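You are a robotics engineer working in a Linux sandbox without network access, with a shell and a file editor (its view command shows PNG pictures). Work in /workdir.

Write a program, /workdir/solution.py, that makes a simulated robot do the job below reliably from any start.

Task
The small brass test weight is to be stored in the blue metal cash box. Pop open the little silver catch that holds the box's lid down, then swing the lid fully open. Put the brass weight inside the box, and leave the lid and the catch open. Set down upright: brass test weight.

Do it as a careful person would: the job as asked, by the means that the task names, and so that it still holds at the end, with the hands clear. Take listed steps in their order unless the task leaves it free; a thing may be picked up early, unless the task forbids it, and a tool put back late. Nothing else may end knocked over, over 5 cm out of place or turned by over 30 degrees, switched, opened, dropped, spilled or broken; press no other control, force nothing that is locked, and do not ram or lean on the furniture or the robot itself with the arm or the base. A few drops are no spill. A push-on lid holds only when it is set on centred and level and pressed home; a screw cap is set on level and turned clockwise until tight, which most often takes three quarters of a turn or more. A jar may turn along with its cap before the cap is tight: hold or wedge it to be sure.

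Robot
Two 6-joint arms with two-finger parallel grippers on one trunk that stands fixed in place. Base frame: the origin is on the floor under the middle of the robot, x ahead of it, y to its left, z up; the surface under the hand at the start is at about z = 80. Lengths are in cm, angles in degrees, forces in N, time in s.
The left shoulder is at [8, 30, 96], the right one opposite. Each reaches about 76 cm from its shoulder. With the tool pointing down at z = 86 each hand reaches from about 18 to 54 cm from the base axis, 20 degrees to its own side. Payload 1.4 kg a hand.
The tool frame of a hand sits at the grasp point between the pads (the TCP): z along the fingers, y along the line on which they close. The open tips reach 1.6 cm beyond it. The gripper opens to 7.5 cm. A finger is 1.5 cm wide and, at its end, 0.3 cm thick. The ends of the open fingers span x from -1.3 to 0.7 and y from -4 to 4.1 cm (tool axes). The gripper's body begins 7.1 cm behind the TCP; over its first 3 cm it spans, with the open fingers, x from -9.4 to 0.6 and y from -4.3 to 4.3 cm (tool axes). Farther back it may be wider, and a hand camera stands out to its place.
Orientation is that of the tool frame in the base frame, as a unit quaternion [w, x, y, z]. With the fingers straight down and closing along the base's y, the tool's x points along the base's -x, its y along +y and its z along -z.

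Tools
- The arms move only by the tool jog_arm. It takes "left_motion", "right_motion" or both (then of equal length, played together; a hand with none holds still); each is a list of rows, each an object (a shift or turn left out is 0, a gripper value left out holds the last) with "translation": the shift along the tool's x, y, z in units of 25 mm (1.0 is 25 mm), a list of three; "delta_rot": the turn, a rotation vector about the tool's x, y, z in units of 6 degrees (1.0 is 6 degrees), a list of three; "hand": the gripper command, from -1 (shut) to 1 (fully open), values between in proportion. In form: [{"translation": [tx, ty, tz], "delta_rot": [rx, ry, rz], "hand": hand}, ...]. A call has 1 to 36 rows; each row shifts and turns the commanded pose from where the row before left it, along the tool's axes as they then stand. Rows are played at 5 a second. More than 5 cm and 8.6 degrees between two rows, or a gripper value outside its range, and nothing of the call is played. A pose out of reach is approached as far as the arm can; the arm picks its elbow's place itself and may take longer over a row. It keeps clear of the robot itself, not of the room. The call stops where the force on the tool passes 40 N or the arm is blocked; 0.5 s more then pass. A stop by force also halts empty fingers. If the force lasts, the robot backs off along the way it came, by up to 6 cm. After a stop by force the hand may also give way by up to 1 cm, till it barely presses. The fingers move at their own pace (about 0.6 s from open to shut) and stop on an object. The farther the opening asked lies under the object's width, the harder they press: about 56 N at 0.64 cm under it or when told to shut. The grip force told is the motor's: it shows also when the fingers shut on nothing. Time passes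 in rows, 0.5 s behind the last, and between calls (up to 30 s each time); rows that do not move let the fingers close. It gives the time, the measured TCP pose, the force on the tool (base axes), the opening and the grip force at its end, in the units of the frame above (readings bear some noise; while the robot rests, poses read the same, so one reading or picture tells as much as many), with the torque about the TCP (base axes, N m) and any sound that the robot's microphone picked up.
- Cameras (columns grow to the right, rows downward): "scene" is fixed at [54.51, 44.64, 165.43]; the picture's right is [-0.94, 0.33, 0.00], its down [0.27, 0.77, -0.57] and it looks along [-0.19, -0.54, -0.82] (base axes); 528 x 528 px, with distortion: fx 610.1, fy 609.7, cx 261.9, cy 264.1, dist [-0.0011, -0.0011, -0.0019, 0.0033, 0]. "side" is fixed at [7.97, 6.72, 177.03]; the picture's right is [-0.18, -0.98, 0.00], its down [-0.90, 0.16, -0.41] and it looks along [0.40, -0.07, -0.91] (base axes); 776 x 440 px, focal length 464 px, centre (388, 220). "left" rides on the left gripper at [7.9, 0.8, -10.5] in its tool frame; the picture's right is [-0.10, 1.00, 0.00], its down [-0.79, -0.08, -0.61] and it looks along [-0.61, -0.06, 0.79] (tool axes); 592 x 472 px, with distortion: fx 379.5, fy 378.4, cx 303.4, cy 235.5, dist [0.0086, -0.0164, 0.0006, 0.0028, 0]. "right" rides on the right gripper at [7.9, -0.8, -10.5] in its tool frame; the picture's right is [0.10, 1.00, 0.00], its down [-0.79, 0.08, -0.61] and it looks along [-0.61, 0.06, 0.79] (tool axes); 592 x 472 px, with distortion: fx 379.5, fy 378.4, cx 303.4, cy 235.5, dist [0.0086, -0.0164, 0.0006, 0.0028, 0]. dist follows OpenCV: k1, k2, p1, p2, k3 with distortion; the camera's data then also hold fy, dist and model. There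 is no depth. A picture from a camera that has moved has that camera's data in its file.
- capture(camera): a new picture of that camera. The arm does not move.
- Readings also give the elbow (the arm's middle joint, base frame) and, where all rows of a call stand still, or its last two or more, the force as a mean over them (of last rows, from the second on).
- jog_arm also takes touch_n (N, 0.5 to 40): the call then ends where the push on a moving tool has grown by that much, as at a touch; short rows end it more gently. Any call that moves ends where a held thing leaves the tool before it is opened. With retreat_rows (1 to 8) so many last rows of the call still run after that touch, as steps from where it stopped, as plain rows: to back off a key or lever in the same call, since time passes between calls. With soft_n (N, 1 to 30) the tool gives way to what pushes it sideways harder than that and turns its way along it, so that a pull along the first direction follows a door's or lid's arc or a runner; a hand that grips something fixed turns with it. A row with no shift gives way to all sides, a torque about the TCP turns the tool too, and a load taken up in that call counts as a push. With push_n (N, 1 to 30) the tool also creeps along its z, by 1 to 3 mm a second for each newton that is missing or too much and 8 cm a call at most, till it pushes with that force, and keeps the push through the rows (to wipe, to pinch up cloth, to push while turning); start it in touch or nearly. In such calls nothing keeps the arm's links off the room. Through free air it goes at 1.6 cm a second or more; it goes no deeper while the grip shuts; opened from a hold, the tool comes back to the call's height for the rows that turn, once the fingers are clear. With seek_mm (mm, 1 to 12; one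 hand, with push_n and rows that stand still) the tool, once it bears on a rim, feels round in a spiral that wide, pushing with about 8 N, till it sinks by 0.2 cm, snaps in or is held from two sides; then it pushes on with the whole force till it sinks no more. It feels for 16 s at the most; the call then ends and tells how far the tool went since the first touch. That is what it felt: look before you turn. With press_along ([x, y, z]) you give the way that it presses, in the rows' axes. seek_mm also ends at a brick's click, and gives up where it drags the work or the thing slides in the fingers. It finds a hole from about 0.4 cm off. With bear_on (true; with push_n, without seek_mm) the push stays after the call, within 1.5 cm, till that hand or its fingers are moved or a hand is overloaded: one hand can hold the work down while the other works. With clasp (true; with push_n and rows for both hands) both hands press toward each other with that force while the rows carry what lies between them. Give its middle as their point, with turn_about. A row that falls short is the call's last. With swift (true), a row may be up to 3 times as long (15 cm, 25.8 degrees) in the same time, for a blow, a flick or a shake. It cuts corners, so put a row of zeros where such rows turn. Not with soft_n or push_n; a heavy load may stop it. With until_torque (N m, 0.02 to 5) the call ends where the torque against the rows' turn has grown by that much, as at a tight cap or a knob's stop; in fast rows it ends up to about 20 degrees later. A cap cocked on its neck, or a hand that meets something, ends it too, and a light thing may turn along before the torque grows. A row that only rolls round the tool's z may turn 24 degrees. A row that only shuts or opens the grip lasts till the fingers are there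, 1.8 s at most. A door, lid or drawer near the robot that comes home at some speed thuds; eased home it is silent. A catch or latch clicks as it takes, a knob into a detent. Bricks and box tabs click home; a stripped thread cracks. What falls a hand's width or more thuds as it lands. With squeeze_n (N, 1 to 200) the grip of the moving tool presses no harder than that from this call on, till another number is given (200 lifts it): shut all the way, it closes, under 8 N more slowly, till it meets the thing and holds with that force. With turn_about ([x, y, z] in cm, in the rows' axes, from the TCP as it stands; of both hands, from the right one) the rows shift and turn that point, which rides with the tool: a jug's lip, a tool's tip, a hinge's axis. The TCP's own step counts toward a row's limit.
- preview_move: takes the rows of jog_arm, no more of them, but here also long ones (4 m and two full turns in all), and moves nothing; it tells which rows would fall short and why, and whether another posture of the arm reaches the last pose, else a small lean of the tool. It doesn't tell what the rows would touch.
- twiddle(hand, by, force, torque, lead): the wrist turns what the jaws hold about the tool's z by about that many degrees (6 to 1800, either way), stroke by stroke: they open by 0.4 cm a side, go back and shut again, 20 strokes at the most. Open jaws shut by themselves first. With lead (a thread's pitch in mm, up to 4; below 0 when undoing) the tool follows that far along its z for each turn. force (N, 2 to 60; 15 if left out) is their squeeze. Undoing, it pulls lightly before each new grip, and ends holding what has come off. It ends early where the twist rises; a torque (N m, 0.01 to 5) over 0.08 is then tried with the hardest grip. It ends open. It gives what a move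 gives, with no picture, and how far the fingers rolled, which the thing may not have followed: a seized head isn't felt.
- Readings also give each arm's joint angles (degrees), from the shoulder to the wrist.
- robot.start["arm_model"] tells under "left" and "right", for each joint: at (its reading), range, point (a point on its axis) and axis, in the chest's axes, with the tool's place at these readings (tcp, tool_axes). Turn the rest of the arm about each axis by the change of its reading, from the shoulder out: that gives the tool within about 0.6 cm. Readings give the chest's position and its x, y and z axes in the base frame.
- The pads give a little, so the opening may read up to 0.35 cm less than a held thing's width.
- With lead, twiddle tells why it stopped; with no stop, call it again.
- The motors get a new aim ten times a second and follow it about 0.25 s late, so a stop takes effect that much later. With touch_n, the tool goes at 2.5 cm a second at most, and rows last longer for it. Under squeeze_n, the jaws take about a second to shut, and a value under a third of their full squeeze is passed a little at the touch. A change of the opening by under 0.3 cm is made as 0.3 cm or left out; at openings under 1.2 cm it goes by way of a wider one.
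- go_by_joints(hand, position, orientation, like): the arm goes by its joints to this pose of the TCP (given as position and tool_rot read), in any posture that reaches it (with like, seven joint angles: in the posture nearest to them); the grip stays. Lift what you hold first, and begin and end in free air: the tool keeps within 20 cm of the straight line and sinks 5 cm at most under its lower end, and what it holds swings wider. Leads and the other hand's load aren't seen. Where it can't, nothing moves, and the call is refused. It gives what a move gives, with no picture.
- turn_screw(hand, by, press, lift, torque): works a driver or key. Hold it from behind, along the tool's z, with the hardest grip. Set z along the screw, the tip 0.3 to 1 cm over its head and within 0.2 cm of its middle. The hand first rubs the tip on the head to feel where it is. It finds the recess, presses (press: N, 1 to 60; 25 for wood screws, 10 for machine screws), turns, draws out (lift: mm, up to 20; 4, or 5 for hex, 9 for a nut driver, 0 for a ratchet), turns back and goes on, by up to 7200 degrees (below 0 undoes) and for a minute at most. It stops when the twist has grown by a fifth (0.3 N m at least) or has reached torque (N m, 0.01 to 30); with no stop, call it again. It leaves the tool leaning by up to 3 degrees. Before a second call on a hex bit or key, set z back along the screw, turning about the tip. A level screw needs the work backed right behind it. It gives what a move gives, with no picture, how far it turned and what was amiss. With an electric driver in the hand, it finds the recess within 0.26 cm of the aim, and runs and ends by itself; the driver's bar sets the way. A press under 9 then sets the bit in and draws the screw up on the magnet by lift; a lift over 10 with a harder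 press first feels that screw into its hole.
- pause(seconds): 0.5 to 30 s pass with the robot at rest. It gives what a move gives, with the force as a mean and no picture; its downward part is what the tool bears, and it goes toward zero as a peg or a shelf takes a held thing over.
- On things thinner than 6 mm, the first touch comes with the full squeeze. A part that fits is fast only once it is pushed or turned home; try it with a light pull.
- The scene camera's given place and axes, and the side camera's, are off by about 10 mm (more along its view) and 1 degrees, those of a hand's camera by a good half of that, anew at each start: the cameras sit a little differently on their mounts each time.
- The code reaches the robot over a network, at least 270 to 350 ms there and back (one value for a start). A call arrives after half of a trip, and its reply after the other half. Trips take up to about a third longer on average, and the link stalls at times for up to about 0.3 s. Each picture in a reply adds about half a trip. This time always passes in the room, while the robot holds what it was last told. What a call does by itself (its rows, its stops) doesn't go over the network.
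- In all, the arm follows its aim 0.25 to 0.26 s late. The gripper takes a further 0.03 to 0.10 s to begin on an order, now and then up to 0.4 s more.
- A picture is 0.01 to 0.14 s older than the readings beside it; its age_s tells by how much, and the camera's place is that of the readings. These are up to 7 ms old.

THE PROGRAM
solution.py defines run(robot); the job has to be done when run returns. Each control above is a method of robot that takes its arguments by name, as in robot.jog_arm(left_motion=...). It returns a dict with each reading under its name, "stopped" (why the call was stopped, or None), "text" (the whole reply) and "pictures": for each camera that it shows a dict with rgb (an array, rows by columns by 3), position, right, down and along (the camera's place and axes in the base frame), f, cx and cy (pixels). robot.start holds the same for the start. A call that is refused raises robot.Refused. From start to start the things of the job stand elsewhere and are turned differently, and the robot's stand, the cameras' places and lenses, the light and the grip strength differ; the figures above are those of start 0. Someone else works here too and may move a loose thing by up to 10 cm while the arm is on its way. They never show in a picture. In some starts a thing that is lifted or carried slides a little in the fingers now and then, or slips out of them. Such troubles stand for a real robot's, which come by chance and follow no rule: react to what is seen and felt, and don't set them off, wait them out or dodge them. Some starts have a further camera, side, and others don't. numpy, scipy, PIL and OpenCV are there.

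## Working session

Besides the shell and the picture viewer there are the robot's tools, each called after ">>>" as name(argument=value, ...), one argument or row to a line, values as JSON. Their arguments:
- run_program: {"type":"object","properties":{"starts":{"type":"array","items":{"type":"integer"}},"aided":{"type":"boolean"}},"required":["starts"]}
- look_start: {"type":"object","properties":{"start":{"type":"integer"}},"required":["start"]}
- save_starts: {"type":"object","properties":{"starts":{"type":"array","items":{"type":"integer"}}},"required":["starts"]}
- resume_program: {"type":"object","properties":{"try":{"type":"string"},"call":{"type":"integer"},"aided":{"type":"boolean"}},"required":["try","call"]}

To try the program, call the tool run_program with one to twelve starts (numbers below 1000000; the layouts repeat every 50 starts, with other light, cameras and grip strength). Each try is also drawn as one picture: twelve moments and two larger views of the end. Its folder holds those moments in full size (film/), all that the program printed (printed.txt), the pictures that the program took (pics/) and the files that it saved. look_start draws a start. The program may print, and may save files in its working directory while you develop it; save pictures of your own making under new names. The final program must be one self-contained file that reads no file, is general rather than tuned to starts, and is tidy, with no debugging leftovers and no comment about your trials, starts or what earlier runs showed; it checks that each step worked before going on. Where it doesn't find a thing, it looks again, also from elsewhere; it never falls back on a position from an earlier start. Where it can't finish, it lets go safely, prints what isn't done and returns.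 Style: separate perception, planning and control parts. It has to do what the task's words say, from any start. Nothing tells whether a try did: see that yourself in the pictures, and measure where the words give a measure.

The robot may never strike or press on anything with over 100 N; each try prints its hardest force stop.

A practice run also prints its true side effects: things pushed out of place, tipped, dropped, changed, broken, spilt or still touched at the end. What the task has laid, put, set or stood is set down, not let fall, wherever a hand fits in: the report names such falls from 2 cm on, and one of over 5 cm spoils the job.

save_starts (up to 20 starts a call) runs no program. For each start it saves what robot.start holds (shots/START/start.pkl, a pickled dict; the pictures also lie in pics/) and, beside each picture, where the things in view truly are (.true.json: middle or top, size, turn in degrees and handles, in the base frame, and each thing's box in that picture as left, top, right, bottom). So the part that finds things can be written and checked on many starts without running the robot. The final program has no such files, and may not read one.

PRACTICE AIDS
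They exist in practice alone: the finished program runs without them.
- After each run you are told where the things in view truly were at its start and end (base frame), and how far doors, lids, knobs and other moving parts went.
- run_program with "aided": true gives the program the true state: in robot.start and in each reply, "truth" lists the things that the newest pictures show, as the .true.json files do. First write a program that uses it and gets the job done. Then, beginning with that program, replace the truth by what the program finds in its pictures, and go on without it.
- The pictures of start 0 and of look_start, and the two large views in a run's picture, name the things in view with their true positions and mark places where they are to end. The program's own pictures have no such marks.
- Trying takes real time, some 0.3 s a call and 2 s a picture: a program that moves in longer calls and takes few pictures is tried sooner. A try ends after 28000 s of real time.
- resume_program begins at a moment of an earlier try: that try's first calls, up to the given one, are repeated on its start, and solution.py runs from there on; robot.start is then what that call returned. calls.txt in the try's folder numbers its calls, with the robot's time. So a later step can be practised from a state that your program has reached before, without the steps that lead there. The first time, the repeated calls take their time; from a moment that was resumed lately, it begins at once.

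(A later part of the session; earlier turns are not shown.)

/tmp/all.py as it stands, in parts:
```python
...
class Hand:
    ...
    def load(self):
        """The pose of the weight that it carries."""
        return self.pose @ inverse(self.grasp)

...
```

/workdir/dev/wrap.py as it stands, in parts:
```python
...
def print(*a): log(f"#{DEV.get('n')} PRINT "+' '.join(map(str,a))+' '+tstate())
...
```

```bash
cd /workdir && cat src/g_control.py; cat mk.sh; cat lg.sh
```

```text
# ======================================================================================
# Control
# ======================================================================================

class Failed(Exception):
    """A step did not work."""


def read_pose(reply, side):
    w, x, y, z = reply[side + "_tool_rot"]
    return pose(Rotation.from_quat([x, y, z, w]).as_matrix(), reply[side + "_position"])


class Hand:
    """Moves one arm. Poses are true ones, as far as the tracker knows the errors of the readings.

    While it carries the weight, `grasp` is the tool's pose in the weight's frame.
    """

    # How far friction makes each joint trail its command as a rule, and how far it may be driven against a load.
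    SLACK = np.array([0.22, 0.5, 0.4, 0.35, 0.45, 0.3])
    MOST_STRAIN = np.array([2.0, 3.0, 3.5, 5.0, 5.0, 6.0])

    def __init__(self, robot, side, tracker):
        self.robot, self.side, self.tracker, self.nominal = robot, side, tracker, tracker.arms[side]
        self.read(robot.start)
        self.aim, self.opening, self.grasp, self.rest = self.joints.copy(), FULL_WIDTH, None, None
        self.slack, self.sag, self.strain = self.SLACK.copy(), np.zeros(6), np.zeros(6)

    def read(self, reply):
        self.joints, self.width = self.nominal.solve(read_pose(reply, self.side))[0], reply[self.side + "_width"]
        self.overstretched = reply[self.side + "_joint angles"][MOVING_JOINTS[2]] < self.nominal.straight - 1.0

    @property
    def arm(self):
        return self.tracker.arm(self.side)

    @property
    def pose(self):
        return self.arm.tool(self.joints)

    @property
    def load(self):
        """The pose of the weight that it carries."""
        return self.pose @ inverse(self.grasp)

    @property
    def offset(self):
        """What is added to the joints' commands for the arm's own weight and for its load."""
        return self.sag + self.strain

    def is_parked(self):
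        return norm(self.joints - self.rest) < 6

    def is_empty(self):
        """Whether the fingers are too close together for any part of the weight."""
        return self.width < 0.8

    def can_reach(self, poses, shortfall):
        """Whether the fingertips get within a distance of each of the poses."""
        joints = np.clip(self.arm.solve(poses)[0], *self.nominal.limits.T)
        return norm(at(self.arm.tool(joints) - poses, TIP)).max() < shortfall

    def lens(self):
        """A view that tells which part of the camera's picture the fingers leave free."""
        view = View(self.robot.start["pictures"][self.side], self.side)
        view.cover_hand(self.tracker.mounts[self.side], self.width)
        return view

    def play(self, joints, opening=None, **options):
        """Commands the joint vectors, one a row. Raises Failed where the robot stops the move, or something falls."""
        limits = self.nominal.limits + (0.3, -0.3)
        limits[2, 0] = self.nominal.straight + LEAST_BEND - 3.0
        self.opening = self.opening if opening is None else opening
        rows, last = [], self.nominal.tool(self.aim)
        for q in np.clip(joints, limits[:, 0], limits[:, 1]):
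            for T in line(last, self.nominal.tool(q), 4.8, 8.3):
                step, last = inverse(last) @ T, T
                rows.append({"translation": (step[:3, 3] / 2.5).tolist(), "hand": 2 * self.opening / FULL_WIDTH - 1,
                             "delta_rot": (rotation_vector(step[:3, :3]) / 6).tolist()})
            self.aim = q
        was_overstretched, thud = self.overstretched, False
        for first in range(0, len(rows), 36):
            reply = self.robot.jog_arm(**{self.side + "_motion": rows[first:first + 36]}, **options)
            self.read(reply)
            if reply["stopped"]:
                self.aim = self.joints
                raise Failed(f"the {self.side} arm was stopped: {reply['stopped']}")
            thud |= "thud" in reply["text"]
        if thud:
            raise Failed("a thud was heard")
        if self.overstretched and not was_overstretched:
            raise Failed(f"the {self.side} elbow has been pushed past straight")

    def follow(self, poses, pace=3.5, loaded=False):
        """Goes along closely spaced poses, at most `pace` a row, gently at both ends.

        Where it ends tells of the load, or else of the joints' sag and friction.
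        """
        path = np.r_[[self.joints], self.arm.solve(np.asarray(poses))[0]]
        tools = self.nominal.tool(path)
        steps = inverse(tools[:-1]) @ tools[1:]
        effort = np.maximum(norm(steps[:, :3, 3]) / pace, norm(rotation_vector(steps[:, :3, :3])) / min(7.5, 3 * pace))
        effort = np.r_[0.0, np.cumsum(effort + 1e-6)]
        time = np.linspace(0, 1, math.ceil(1.35 * effort[-1]) + 1)
        marks = effort[-1] * (time - 0.3 * np.sin(2 * np.pi * time) / (2 * np.pi))
        path = np.stack([np.interp(marks, effort, joint) for joint in path.T], -1)
        lead, aims = self.lead(), []
        for before, q in zip(path, path[1:]):
            lead = np.clip(lead + 3 * (q - before), -self.slack, self.slack)
            aims.append(q + lead + self.offset)
        self.play(aims)
        error, way = path[-1] - self.joints, np.sign(lead) * (np.abs(lead) > 0.9 * self.slack)
        if loaded:
            self.strain = np.clip(self.strain + 0.7 * error, -self.MOST_STRAIN, self.MOST_STRAIN)
        else:
            self.sag += 0.25 * np.clip(error, -1, 1) * np.abs(way)
            if pace <= 1.5:
                self.slack = np.clip(self.slack + 0.3 * way * np.clip(error, -1, 1), 0.5 * self.SLACK, 2.5 * self.SLACK)

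    def lead(self):
        """How far the command is ahead of each joint for its friction."""
        return np.clip(self.aim - self.joints - self.offset, -self.slack, self.slack)

    def move(self, target, pace=1.5):
        self.follow(line(self.pose, target, 0.5), pace)

    def work(self, poses, stretch=3.0, pace=1.2, tolerance=0.25):
        """Goes along poses with a load, which it learns stretch by stretch, and presses on to the last one."""
        length = norm(np.diff(at(poses, TIP), axis=0)).sum()
        for part in np.array_split(poses, min(len(poses), math.ceil(length / stretch + 0.01))):
            self.follow(part, pace, True)
        for _ in range(3):
            if norm(self.miss(poses[-1])) > tolerance:
                self.follow(poses[-1:], pace, True)

    def aim_for(self, goal):
        """The command that brings the joints from rest to a goal near by."""
        error, lead = goal - self.joints, self.aim - self.joints - self.offset
        way = np.sign(error) * (np.abs(error) > 0.15)
        lead = np.where((way != 0) & (way * lead < 0.6 * self.slack), 0.6 * way * self.slack, lead)
        return goal + np.clip(lead, -3.5 * self.SLACK, 3.5 * self.SLACK) + self.offset

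    def miss(self, target):
        return at(target, TIP) - at(self.pose, TIP)

    def settle(self, target, tolerance=0.13, tries=5):
        """Works the fingertips onto a pose near by. Returns how far off they stay."""
        for _ in range(tries):
            if norm(self.miss(target)) < tolerance:
                break
            self.play([self.aim_for(self.arm.solve(target)[0])])
        return norm(self.miss(target))

    def push(self, start, way, length, give, step=0.4):
        """Goes along a line step by step, till its end or till the hand trails by `give`.

        Returns the poses passed, and how much of the length is left.
        """
        passed, side_step, lead = [self.pose], np.zeros(3), self.lead()
        travel, before = -self.miss(start) @ way, self.joints
        while True:
            gone = -self.miss(start) @ way
            if gone > length - 0.08 or travel - gone > give:
                return np.array(passed), length - gone
            if len(passed) > 1:
                side_step = np.clip(side_step + 0.5 * (self.miss(start) + gone * way), -0.6, 0.6)
            travel += np.clip(length - gone, 0.25, step)
            q = self.arm.solve(shifted(start, travel * way + side_step))[0]
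            lead, before = np.clip(lead + 1.5 * (q - before), -self.slack, self.slack), q
            self.play([q + lead + self.offset])
            passed.append(self.pose)

    def grip(self, opening, squeeze=200):
        self.play([self.aim] * 2, opening, squeeze_n=squeeze)

    def mend_elbow(self):
        """Brings back an elbow that is past straight: with the arm raised, the wrist's limit forces it through."""
        raised = np.minimum(self.joints, (np.inf, 30.0, np.inf, np.inf, np.inf, np.inf))
        bent = np.r_[raised[:3], self.nominal.limits[3, 1], raised[4:]]
        self.follow(self.arm.tool(np.r_[np.linspace(self.joints, raised, 30), np.linspace(raised, bent, 30)]))

    def relax(self):
        """Stops pressing and bearing."""
        self.strain = np.zeros(6)
        self.play([self.joints + self.sag] * 2)
#!/bin/bash
# usage: mk.sh verbose [devfile]
cd /workdir; (cat src/*.py; echo "VERBOSE=$1"; cat dev/wrap.py $2) > solution.py; python3 -c "import solution"
#!/bin/bash
# usage: lg.sh run [pattern to drop]
for d in /workdir/runs/$1_start${2:-*}; do echo "== $(basename $d)"; grep -v " play " $d/log.txt | grep -v "see_box . ok\|  weight s[ci]\|exp 0 seen 0\|place_for.* stay" | sed 's/ tip\[.*//; s/,83.0\/0\]/]/; s/^#//' | cut -c1-150; done
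```

```bash
cd /workdir && sed -n 175,290p runs/032_start175/calls.txt | tr '\n' ';' && ls runs/032_start175/pics/*.png | xargs -n1 basename | sed -n 36,90p | tr '\n' ' '
```

```text
175 361.2 s jog_arm;176 361.5 s capture;177 362.0 s capture;178 374.1 s capture;179 374.6 s capture;180 376.4 s jog_arm;181 378.4 s jog_arm;182 378.8 s capture;183 381.0 s jog_arm;184 381.3 s capture;185 383.3 s jog_arm;186 383.6 s capture;187 388.0 s jog_arm;188 389.7 s jog_arm;189 391.8 s jog_arm;190 392.1 s capture;191 394.6 s jog_arm;192 394.9 s capture;193 397.1 s jog_arm;194 397.5 s capture;195 402.1 s jog_arm;196 402.4 s capture;197 402.9 s capture;198 403.5 s capture;199 404.0 s capture;200 416.0 s capture;201 416.5 s capture;202 418.3 s jog_arm;203 420.4 s jog_arm;204 420.8 s capture;205 423.1 s jog_arm;206 423.4 s capture;207 425.4 s jog_arm;208 425.7 s capture;209 430.1 s jog_arm;210 431.9 s jog_arm;211 434.0 s jog_arm;212 434.4 s capture;213 436.6 s jog_arm;214 436.9 s capture;215 439.1 s jog_arm;216 439.4 s capture;217 444.0 s jog_arm;218 444.3 s capture;219 444.9 s capture;220 445.5 s capture;221 446.0 s capture;222 458.4 s capture;223 458.8 s capture;224 460.9 s jog_arm;225 462.9 s jog_arm;226 463.2 s capture;227 465.4 s jog_arm;228 465.8 s capture;229 467.9 s jog_arm;230 468.2 s capture;231 472.6 s jog_arm;232 474.3 s jog_arm;233 476.3 s jog_arm;234 476.7 s capture;235 478.9 s jog_arm;236 479.1 s capture;237 481.4 s jog_arm;238 481.7 s capture;239 486.4 s jog_arm;240 486.7 s capture;241 487.2 s capture;242 487.7 s capture;243 488.2 s capture;244 500.3 s capture;245 500.8 s capture;246 502.6 s jog_arm;247 504.7 s jog_arm;248 505.0 s capture;249 507.2 s jog_arm;250 507.5 s capture;251 509.5 s jog_arm;252 509.8 s capture;253 514.2 s jog_arm;254 515.9 s jog_arm;255 517.9 s jog_arm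;256 518.2 s capture;257 520.4 s jog_arm;258 520.7 s capture;259 523.0 s jog_arm;260 523.3 s capture;261 527.9 s jog_arm;262 528.2 s capture;263 528.7 s capture;264 530.1 s jog_arm;265 532.0 s jog_arm;266 532.3 s capture;267 532.8 s capture;268 545.9 s jog_arm;269 547.8 s jog_arm;270 548.1 s capture;271 548.6 s capture;272 561.8 s jog_arm;273 563.2 s jog_arm;274 563.5 s capture;275 564.0 s capture;276 576.2 s capture;277 576.7 s capture;278 578.5 s jog_arm;279 580.6 s jog_arm;280 581.0 s capture;281 583.2 s jog_arm;282 583.5 s capture;283 585.5 s jog_arm;284 585.9 s capture;285 590.3 s jog_arm;286 592.0 s jog_arm;287 594.0 s jog_arm;288 594.4 s capture;289 596.6 s jog_arm;290 596.9 s capture;171_scene.png 172_side.png 173_scene.png 174_side.png 176_left.png 181_left.png 183_left.png 188_left.png 190_left.png 203_scene.png 204_side.png 207_scene.png 208_side.png 209_scene.png 210_side.png 213_left.png 215_left.png 217_left.png 221_right.png 224_right.png 226_right.png 228_scene.png 229_side.png 230_scene.png 231_side.png 232_scene.png 233_side.png 236_left.png 238_left.png 240_left.png 244_right.png 246_right.png 249_right.png 251_scene.png 252_side.png 253_scene.png 254_side.png 255_scene.png 256_side.png 259_left.png 261_left.png 263_left.png 267_right.png 269_right.png 271_right.png 274_scene.png 275_side.png 276_scene.png 277_side.png 278_scene.png 279_side.png 282_left.png 284_left.png 286_left.png 290_right.png 
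```

View /workdir/runs/032_start175/film.png

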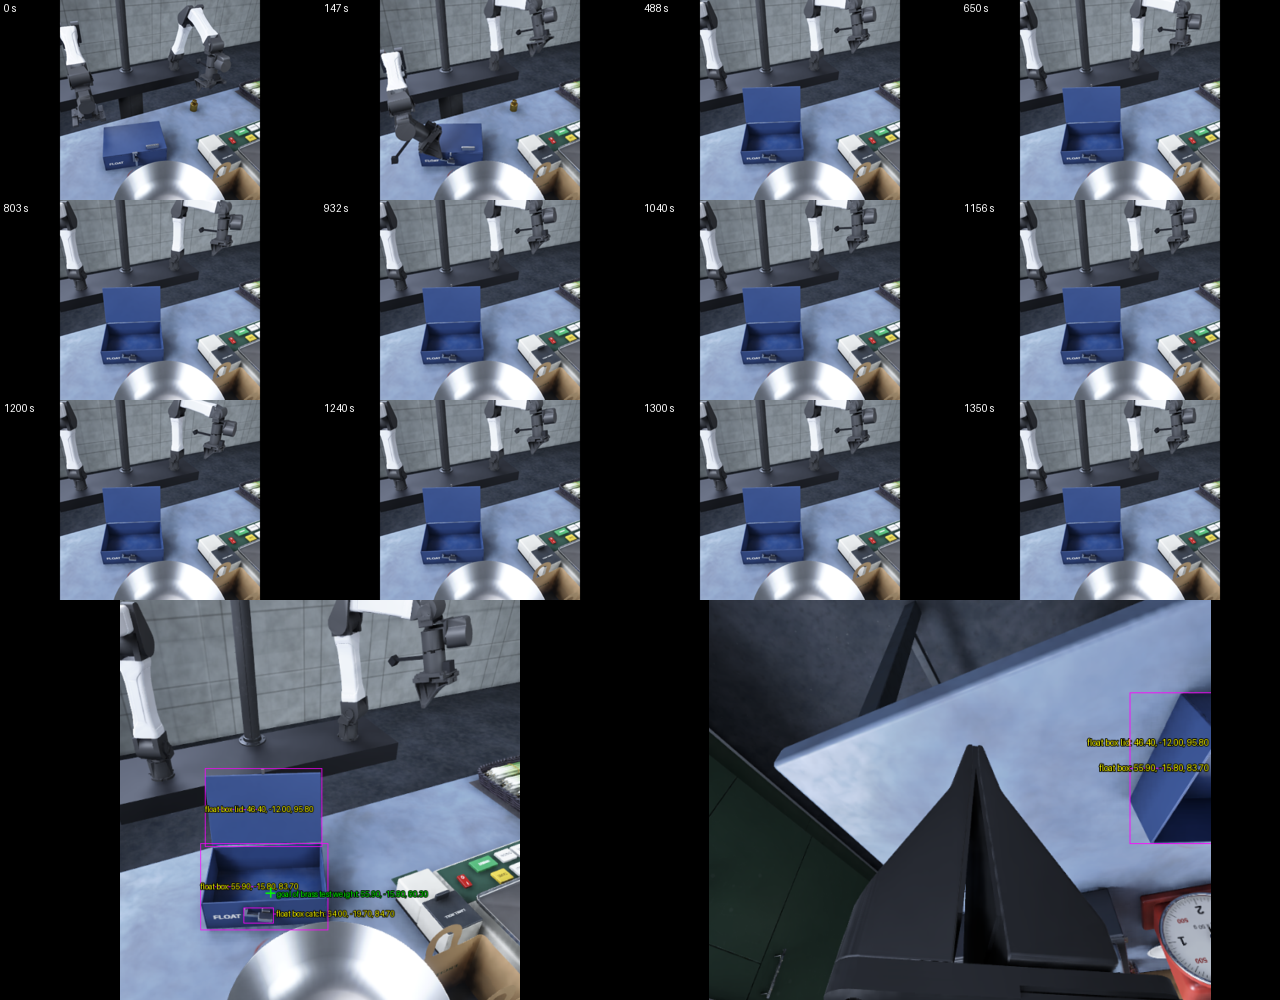

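```bash
cd /workdir && python3 -c "
from PIL import Image
import json
d='runs/032_start175/pics/'
ims=[Image.open(d+n+'.png').convert('RGB') for n in ('188_left','190_left','203_scene','204_side')]
W=Image.new('RGB',(1310,1000))
W.paste(ims[0],(0,0));W.paste(ims[1],(600,0));W.paste(ims[2],(0,472));W.paste(ims[3],(530,472))
W.save('v/a.png')
for n in ('188_left','190_left'):
    j=json.load(open(d+n+'.json'));print({k:j[k] for k in j if k in('position','along')})
"
```

```text
{'position': [39.28, 24.95, 102.42], 'along': [-0.1328, 0.0379, -0.9905]}
{'position': [40.26, 29.76, 98.06], 'along': [-0.1401, 0.0298, -0.9897]}
```

View /workdir/v/a.png

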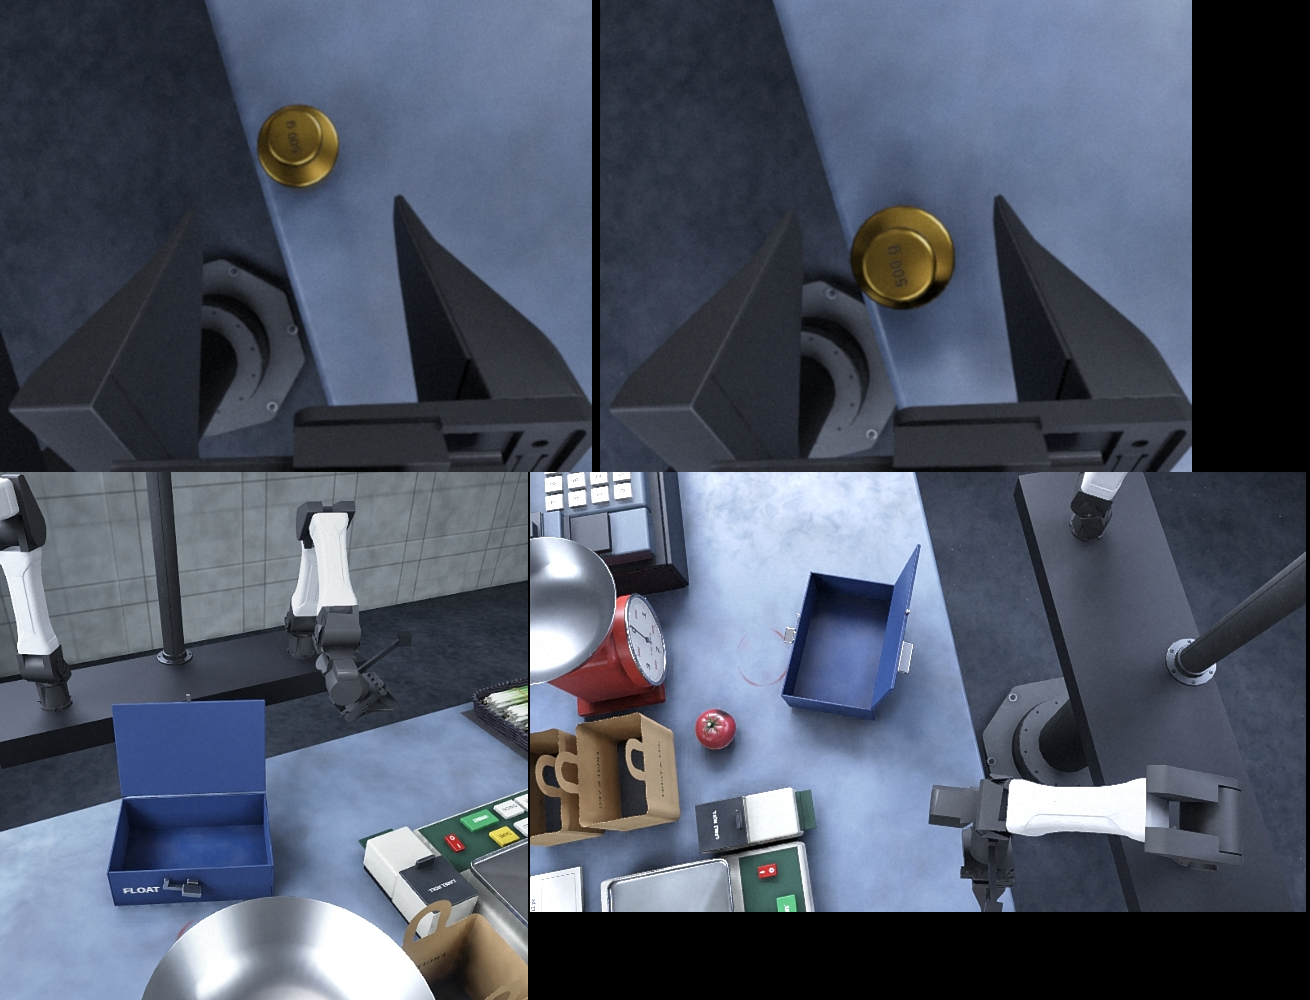

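```bash
cd /workdir && cat dev/wrap.py | head -150; ls runs | tail -32 | tr '\n' ' '; grep -n "pick_up" -A40 runs/031_start154/log.txt | cut -c1-200 | head -90
```

```text
import pickle, time as _time, traceback
np.set_printoptions(suppress=True,precision=2,linewidth=200)
DEV={'truth':{},'views':[],'t':0}
def _things(r):
    t=r.get('truth')
    if t is None: return {}
    out={k['name']:dict(k) for k in (t['things'] if isinstance(t,dict) else t)}
    for k in out.values():
        if 'centre' not in k and 'top' in k: k['centre']=k['top']
    return out
class Spy:
    def __init__(s,robot): s.r=robot;s.start=robot.start;s.Refused=robot.Refused;DEV['truth'].update(_things(robot.start));s.n=0
    def __getattr__(s,name):
        def call(**kw):
            r=getattr(s.r,name)(**kw);s.n+=1;DEV['n']=s.n;DEV['truth'].update(_things(r));DEV['t']=r.get('time',DEV['t'])
            for l in r['text'].split('\n'):
                if 'heard' in l: log('    '+l)
            return r
        return call
def tbox():
    T=DEV['truth']
    y=np.array(T['float box lid']['pivot'][:2])-T['float box catch']['pivot'][:2]
    return pose(turn(Z,math.degrees(math.atan2(y[1],y[0]))-90),[*T['float box']['centre'][:2],80])
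def tstate():
    T=DEV['truth']
    if not T: return ''
    g=lambda n,k:T.get(n,{}).get(k)
    f=lambda v:','.join(map(str,v or []))
    return f"T[c{g('float box catch','now')} l{g('float box lid','now')} b{f((g('float box','centre') or [])[:2])},{g('float box','yaw')} w{f(g('brass test weight','centre'))}/{g('brass test weight','tilt')}]"
def trace(cls,name,fn):
    old=getattr(cls,name)
    def new(self,*a,**k):
        r=old(self,*a,**k)
        m=fn(self,r,*a,**k)
        if m: log(f"#{DEV.get('n')} {name} {m}")
        return r
    setattr(cls,name,new)
def tip_in_box(h): return at(inverse(h.tracker.box())@h.pose,TIP)
LOG=[]
def log(m): LOG.append(m)
def finish():
    open('log.txt','w').write('\n'.join(LOG)+'\n'); pickle.dump(DEV['views'][-44:],open('views.pkl','wb'))
if VERBOSE>1:
    trace(Hand,'play',lambda s,r,*a,**k:f"{s.side[0]} tip{tip_in_box(s)} lag{s.tracker.box()[:3,:3].T@(s.pose-s.arm.tool(s.aim-s.offset))[:3,3]} w{s.width} {tstate()}")
def keep(view,**k):
    DEV['views'].append(dict(n=DEV['n'],pic=dict(rgb=view.rgb,f=view.focal[0],fy=view.focal[1],cx=view.centre[0],cy=view.centre[1],dist=view.distortion,right=view.frame[:3,0],down=view.frame[:3,1],along=view.frame[:3,2],position=view.frame[:3,3]),free=np.packbits(view.free),name=view.name,truth=copy.deepcopy(DEV['truth']),**k))
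def _see(s,fit,view,*a,**k):
    keep(view,rel=fit.relative,good=fit.is_good(),lid=s.lid,catch=s.catch,pred=inverse(s.camera(view))@s.box,kind='box')
    if fit.is_good() and fit.surprise<3 and fit.quality>1.7 and VERBOSE<1: return
    return f"{view.name[0]} {'ok' if fit.is_good() else 'BAD'} s{fit.support:.2f} c{fit.contrast:.2f} d{fit.detail:.2f} sur{fit.surprise:.1f} box{s.tracker.state[:3]} lid{s.lid}"
trace(Scene,'see_box',_see)
def _pc(s,r,hand,p): return f"{p.side} {p.score:.1f} {p.angle.min():.0f}-{p.angle.max():.0f} tip{at(p.start,TIP)} way{p.way} len{p.length:.1f} z{p.start[:3,2]} x{p.start[:3,0]} slack{hand.slack/hand.SLACK}"
if VERBOSE: trace(Job,'push_catch',_pc)
_ce=catch_evidence
def catch_evidence(view,rel,lid):
    r=_ce(view,rel,lid);DEV['ev']=f"seen {CATCH_ANGLES[r.argmax()]:.0f} ({r.max():.1f}) asp{catch_aspect(inverse(rel)[:3,3]):.1f}";return r
def home(s): return f"home[{norm(s.home[:3,3]):.1f},{heading(s.home):.0f}]"
_rc=Scene.read_catch
def _rc2(s,v,f):
    b=s.catch;_rc(s,v,f);log(f"#{DEV.get('n')} read_catch exp {b:.0f} {DEV['ev']} -> {s.catch:.0f} {tstate()}")
Scene.read_catch=_rc2
trace(Job,'swing',lambda s,r,hand,p,q:f"{p.side} w{p.held} legs{len(p.legs)} {p.score:.1f} {tstate()}")
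def mstr(r): return f"{'stay' if r[0] is None else (r[0][:2,3].round(1).tolist(),round(heading(r[0])))} {r[1]}"
trace(Planner,'place_for_catch',lambda s,r:mstr(r))
trace(Planner,'place_for_lid',lambda s,r:mstr(r))
trace(Job,'drag_box',lambda s,r,*a:f"{home(s.scene)} {tstate()}")
trace(Job,'open_lid',lambda s,r,*a:f"{s.scene.lid} {home(s.scene)} {tstate()}")
trace(Scene,'find_box',lambda s,r,*a:f"{r} {s.tracker.state[:3]} lid{s.lid} edge{s.edge or 0:.1f} {home(s)} {tstate()}")
def wstr(W): return 'None' if W is None else f"{at(W,(0,0,3.05))} up{W[2,2]:.0f}"
_fw=find_weight
def find_weight(view,camera,box,lid,*a):
    r=_fw(view,camera,box,lid,*a);keep(view,kind='weight',camera=camera,box=box,lid=lid,W=r[0],match=r[1])
    log(f"#{DEV.get('n')}  weight {view.name} {r[1]:.2f} {wstr(r[0])}");return r
_fl=find_load
def find_load(view,mount,guesses):
    r=_fl(view,mount,guesses);grasp=guesses[0];keep(view,kind='load',mount=mount,grasp=grasp,G=r[0],match=r[1])
    log(f"#{DEV.get('n')}  load {r[1]:.2f} shift{at(inverse(r[0]),WEIGHT_CORE)-at(inverse(grasp),WEIGHT_CORE)} turn{rotation_vector(r[0][:3,:3].T@grasp[:3,:3])} {tstate()}");return r
def hstr(h): return f"{h.side[0]} p{math.degrees(math.atan2(-h.grasp[0,2],-h.grasp[2,2])):.0f}{'K'*int(h.grasp[2,3]>4.5)} {h.score:.1f} {h.rest[:2,3]}"
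trace(Job,'pick_up',lambda s,r,hand,h:f"{hstr(h)} w{hand.width} strain{hand.strain} {tstate()}")
trace(Job,'put_down',lambda s,r,hand,h:f"{hstr(h)} {tstate()}")
def print(*a): log(f"#{DEV.get('n')} PRINT "+' '.join(map(str,a))+' '+tstate())
_run=run
def run(robot):
    t=_time.time();robot=Spy(robot)
    try: _run(robot)
    except Exception: log(traceback.format_exc()[-900:])
    log(f"END calls {DEV.get('n')} t{DEV['t']} cpu{_time.process_time():.0f} real{_time.time()-t:.0f} "+tstate());finish()
029_start123 029_start131 029_start135 029_start55 030_start150 030_start155 030_start156 030_start161 030_start162 030_start163 030_start174 030_start180 031_start151 031_start152 031_start153 031_start154 031_start157 031_start158 031_start160 031_start164 031_start165 031_start166 032_start159 032_start169 032_start172 032_start175 032_start179 032_start181 032_start182 032_start183 032_start184 032_start186 256:#249 pick_up l p-42 -1.1 [53.47 33.88] w3.82 strain[-0.03 -1.8  -1.14 -2.09  1.72 -0.08] T[c80.0 l105.0 b63.6,2.6,11.0 w53.2,32.7,90.1/1]
257-#250  load 0.93 shift[-0.19  0.01 -0.41] turn[-0.   -1.58  0.  ] T[c80.0 l105.0 b63.6,2.6,11.0 w53.2,32.7,90.1/1]
258-#251 play l tip[-7.03 -0.04 11.38] lag[-0.52  0.58 -0.2 ] w3.82 T[c80.0 l105.0 b63.6,2.6,11.0 w55.1,1.1,92.8/18]
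259-#252 play l tip[-6.67 -0.5  11.76] lag[-0.38  0.41 -0.42] w3.82 T[c80.0 l105.0 b63.6,2.6,11.0 w55.6,0.8,93.1/19]
260-#253 see_box l ok s0.66 c0.45 d0.55 sur2.6 box[63.53  3.27 11.64] lid105.0
261-#254  load 0.85 shift[ 0.08 -0.04 -0.27] turn[ 0.   -1.01  0.  ] T[c80.0 l105.0 b63.6,2.6,11.0 w55.6,0.8,93.1/19]
262-#255 play l tip[-5.61 -0.56  9.19] lag[-0.3  -0.03  0.28] w3.82 T[c80.0 l105.0 b63.6,2.6,11.0 w57.1,1.4,91.1/13]
263-#256 play l tip[-4.06 -0.69  6.91] lag[ 0.04 -0.25  0.66] w3.82 T[c80.0 l105.0 b63.6,2.6,11.0 w58.8,1.5,88.8/8]
264-#257 play l tip[-2.79 -0.73  4.22] lag[ 0.14 -0.41  0.64] w3.82 T[c80.0 l105.0 b63.6,2.6,11.0 w60.3,1.6,86.2/2]
265-#258 play l tip[-2.94 -0.59  4.13] lag[ 0.   -0.28  0.55] w3.82 T[c80.0 l105.0 b63.6,2.6,11.0 w60.1,1.7,86.2/1]
266-#259 play l tip[-2.9  -0.49  3.88] lag[ 0.05 -0.17  0.58] w3.82 T[c80.0 l105.0 b63.6,2.6,11.0 w60.2,1.8,85.9/1]
267-#260 play l tip[-2.89 -0.49  3.07] lag[ 0.16 -0.16  0.65] w3.82 T[c80.0 l105.0 b63.6,2.6,11.0 w60.2,1.8,85.1/1]
268-#261 play l tip[-2.9  -0.53  2.86] lag[ 0.22 -0.16  0.83] w3.82 T[c80.0 l105.0 b63.6,2.6,11.0 w60.2,1.8,84.9/1]
269-#262 play l tip[-3.05 -0.42  2.25] lag[ 0.14 -0.06  0.63] w3.82 T[c80.0 l105.0 b63.6,2.6,11.0 w60.1,1.9,84.3/1]
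270-#263 play l tip[-3.02 -0.46  1.98] lag[ 0.14 -0.06  0.76] w3.82 T[c80.0 l105.0 b63.6,2.6,11.0 w60.1,1.8,84.0/1]
271-#264 play l tip[-2.9  -0.56  1.77] lag[ 0.23 -0.14  0.94] w3.82 T[c80.0 l105.0 b63.6,2.6,11.0 w60.2,1.8,83.8/1]
272-#265 play l tip[-2.82 -0.62  1.6 ] lag[ 0.35 -0.23  1.17] w3.82 T[c80.0 l105.0 b63.6,2.6,11.0 w60.3,1.7,83.6/1]
273-#266 play l tip[-2.86 -0.61  1.36] lag[ 0.36 -0.23  1.11] w3.82 T[c80.0 l105.0 b63.6,2.6,11.0 w60.2,1.8,83.4/1]
274-#267 play l tip[-2.69 -0.76  1.32] lag[ 0.57 -0.43  1.41] w3.82 T[c80.0 l105.0 b63.6,2.6,11.0 w60.4,1.6,83.4/2]
275-#268 play l tip[-2.59 -0.79  1.44] lag[ 0.69 -0.45  1.27] w3.82 T[c80.0 l105.0 b63.6,2.6,11.0 w60.5,1.7,83.4/3]
276-#269 play l tip[-2.71 -0.79  1.33] lag[-0.12 -0.   -0.11] w3.82 T[c80.0 l105.0 b63.6,2.6,11.0 w60.5,1.7,83.4/3]
277-#270 play l tip[-2.76 -0.86  1.34] lag[-0.18 -0.07 -0.1 ] w7.49 T[c80.0 l105.0 b63.6,2.6,11.0 w60.5,1.6,83.3/0]
278-#271 play l tip[-6.68 -0.74 11.79] lag[ 0.09  0.05 -0.61] w7.49 T[c80.0 l105.0 b63.6,2.6,11.0 w60.5,1.6,83.3/0]
279-#272  weight left 0.71 [68.09  2.22 82.89] up1
280-#273 play l tip[-1.69 -5.76 14.17] lag[-0.13 -0.3  -1.01] w7.49 T[c80.0 l105.0 b63.6,2.6,11.0 w60.5,1.6,83.3/0]
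281-#274  weight left 0.89 [60.19  1.78 83.06] up1
282-#274 put_down l p-42 -2.0 [60.2   1.89] T[c80.0 l105.0 b63.6,2.6,11.0 w60.5,1.6,83.3/0]
283-#275 play l tip[-26.38  45.19  21.25] lag[0.15 0.15 0.09] w7.49 T[c80.0 l105.0 b63.6,2.6,11.0 w60.5,1.6,83.3/0]
284-#277 find_box True [63.51  3.26 11.67] lid105.0 edge40.8 home[0.2,-1] T[c80.0 l105.0 b63.6,2.6,11.0 w60.5,1.6,83.3/0]
285-#277 PRINT The weight stands in the open box. T[c80.0 l105.0 b63.6,2.6,11.0 w60.5,1.6,83.3/0]
286-END calls 277 t482.4 cpu106 real658 T[c80.0 l105.0 b63.6,2.6,11.0 w60.5,1.6,83.3/0]
```

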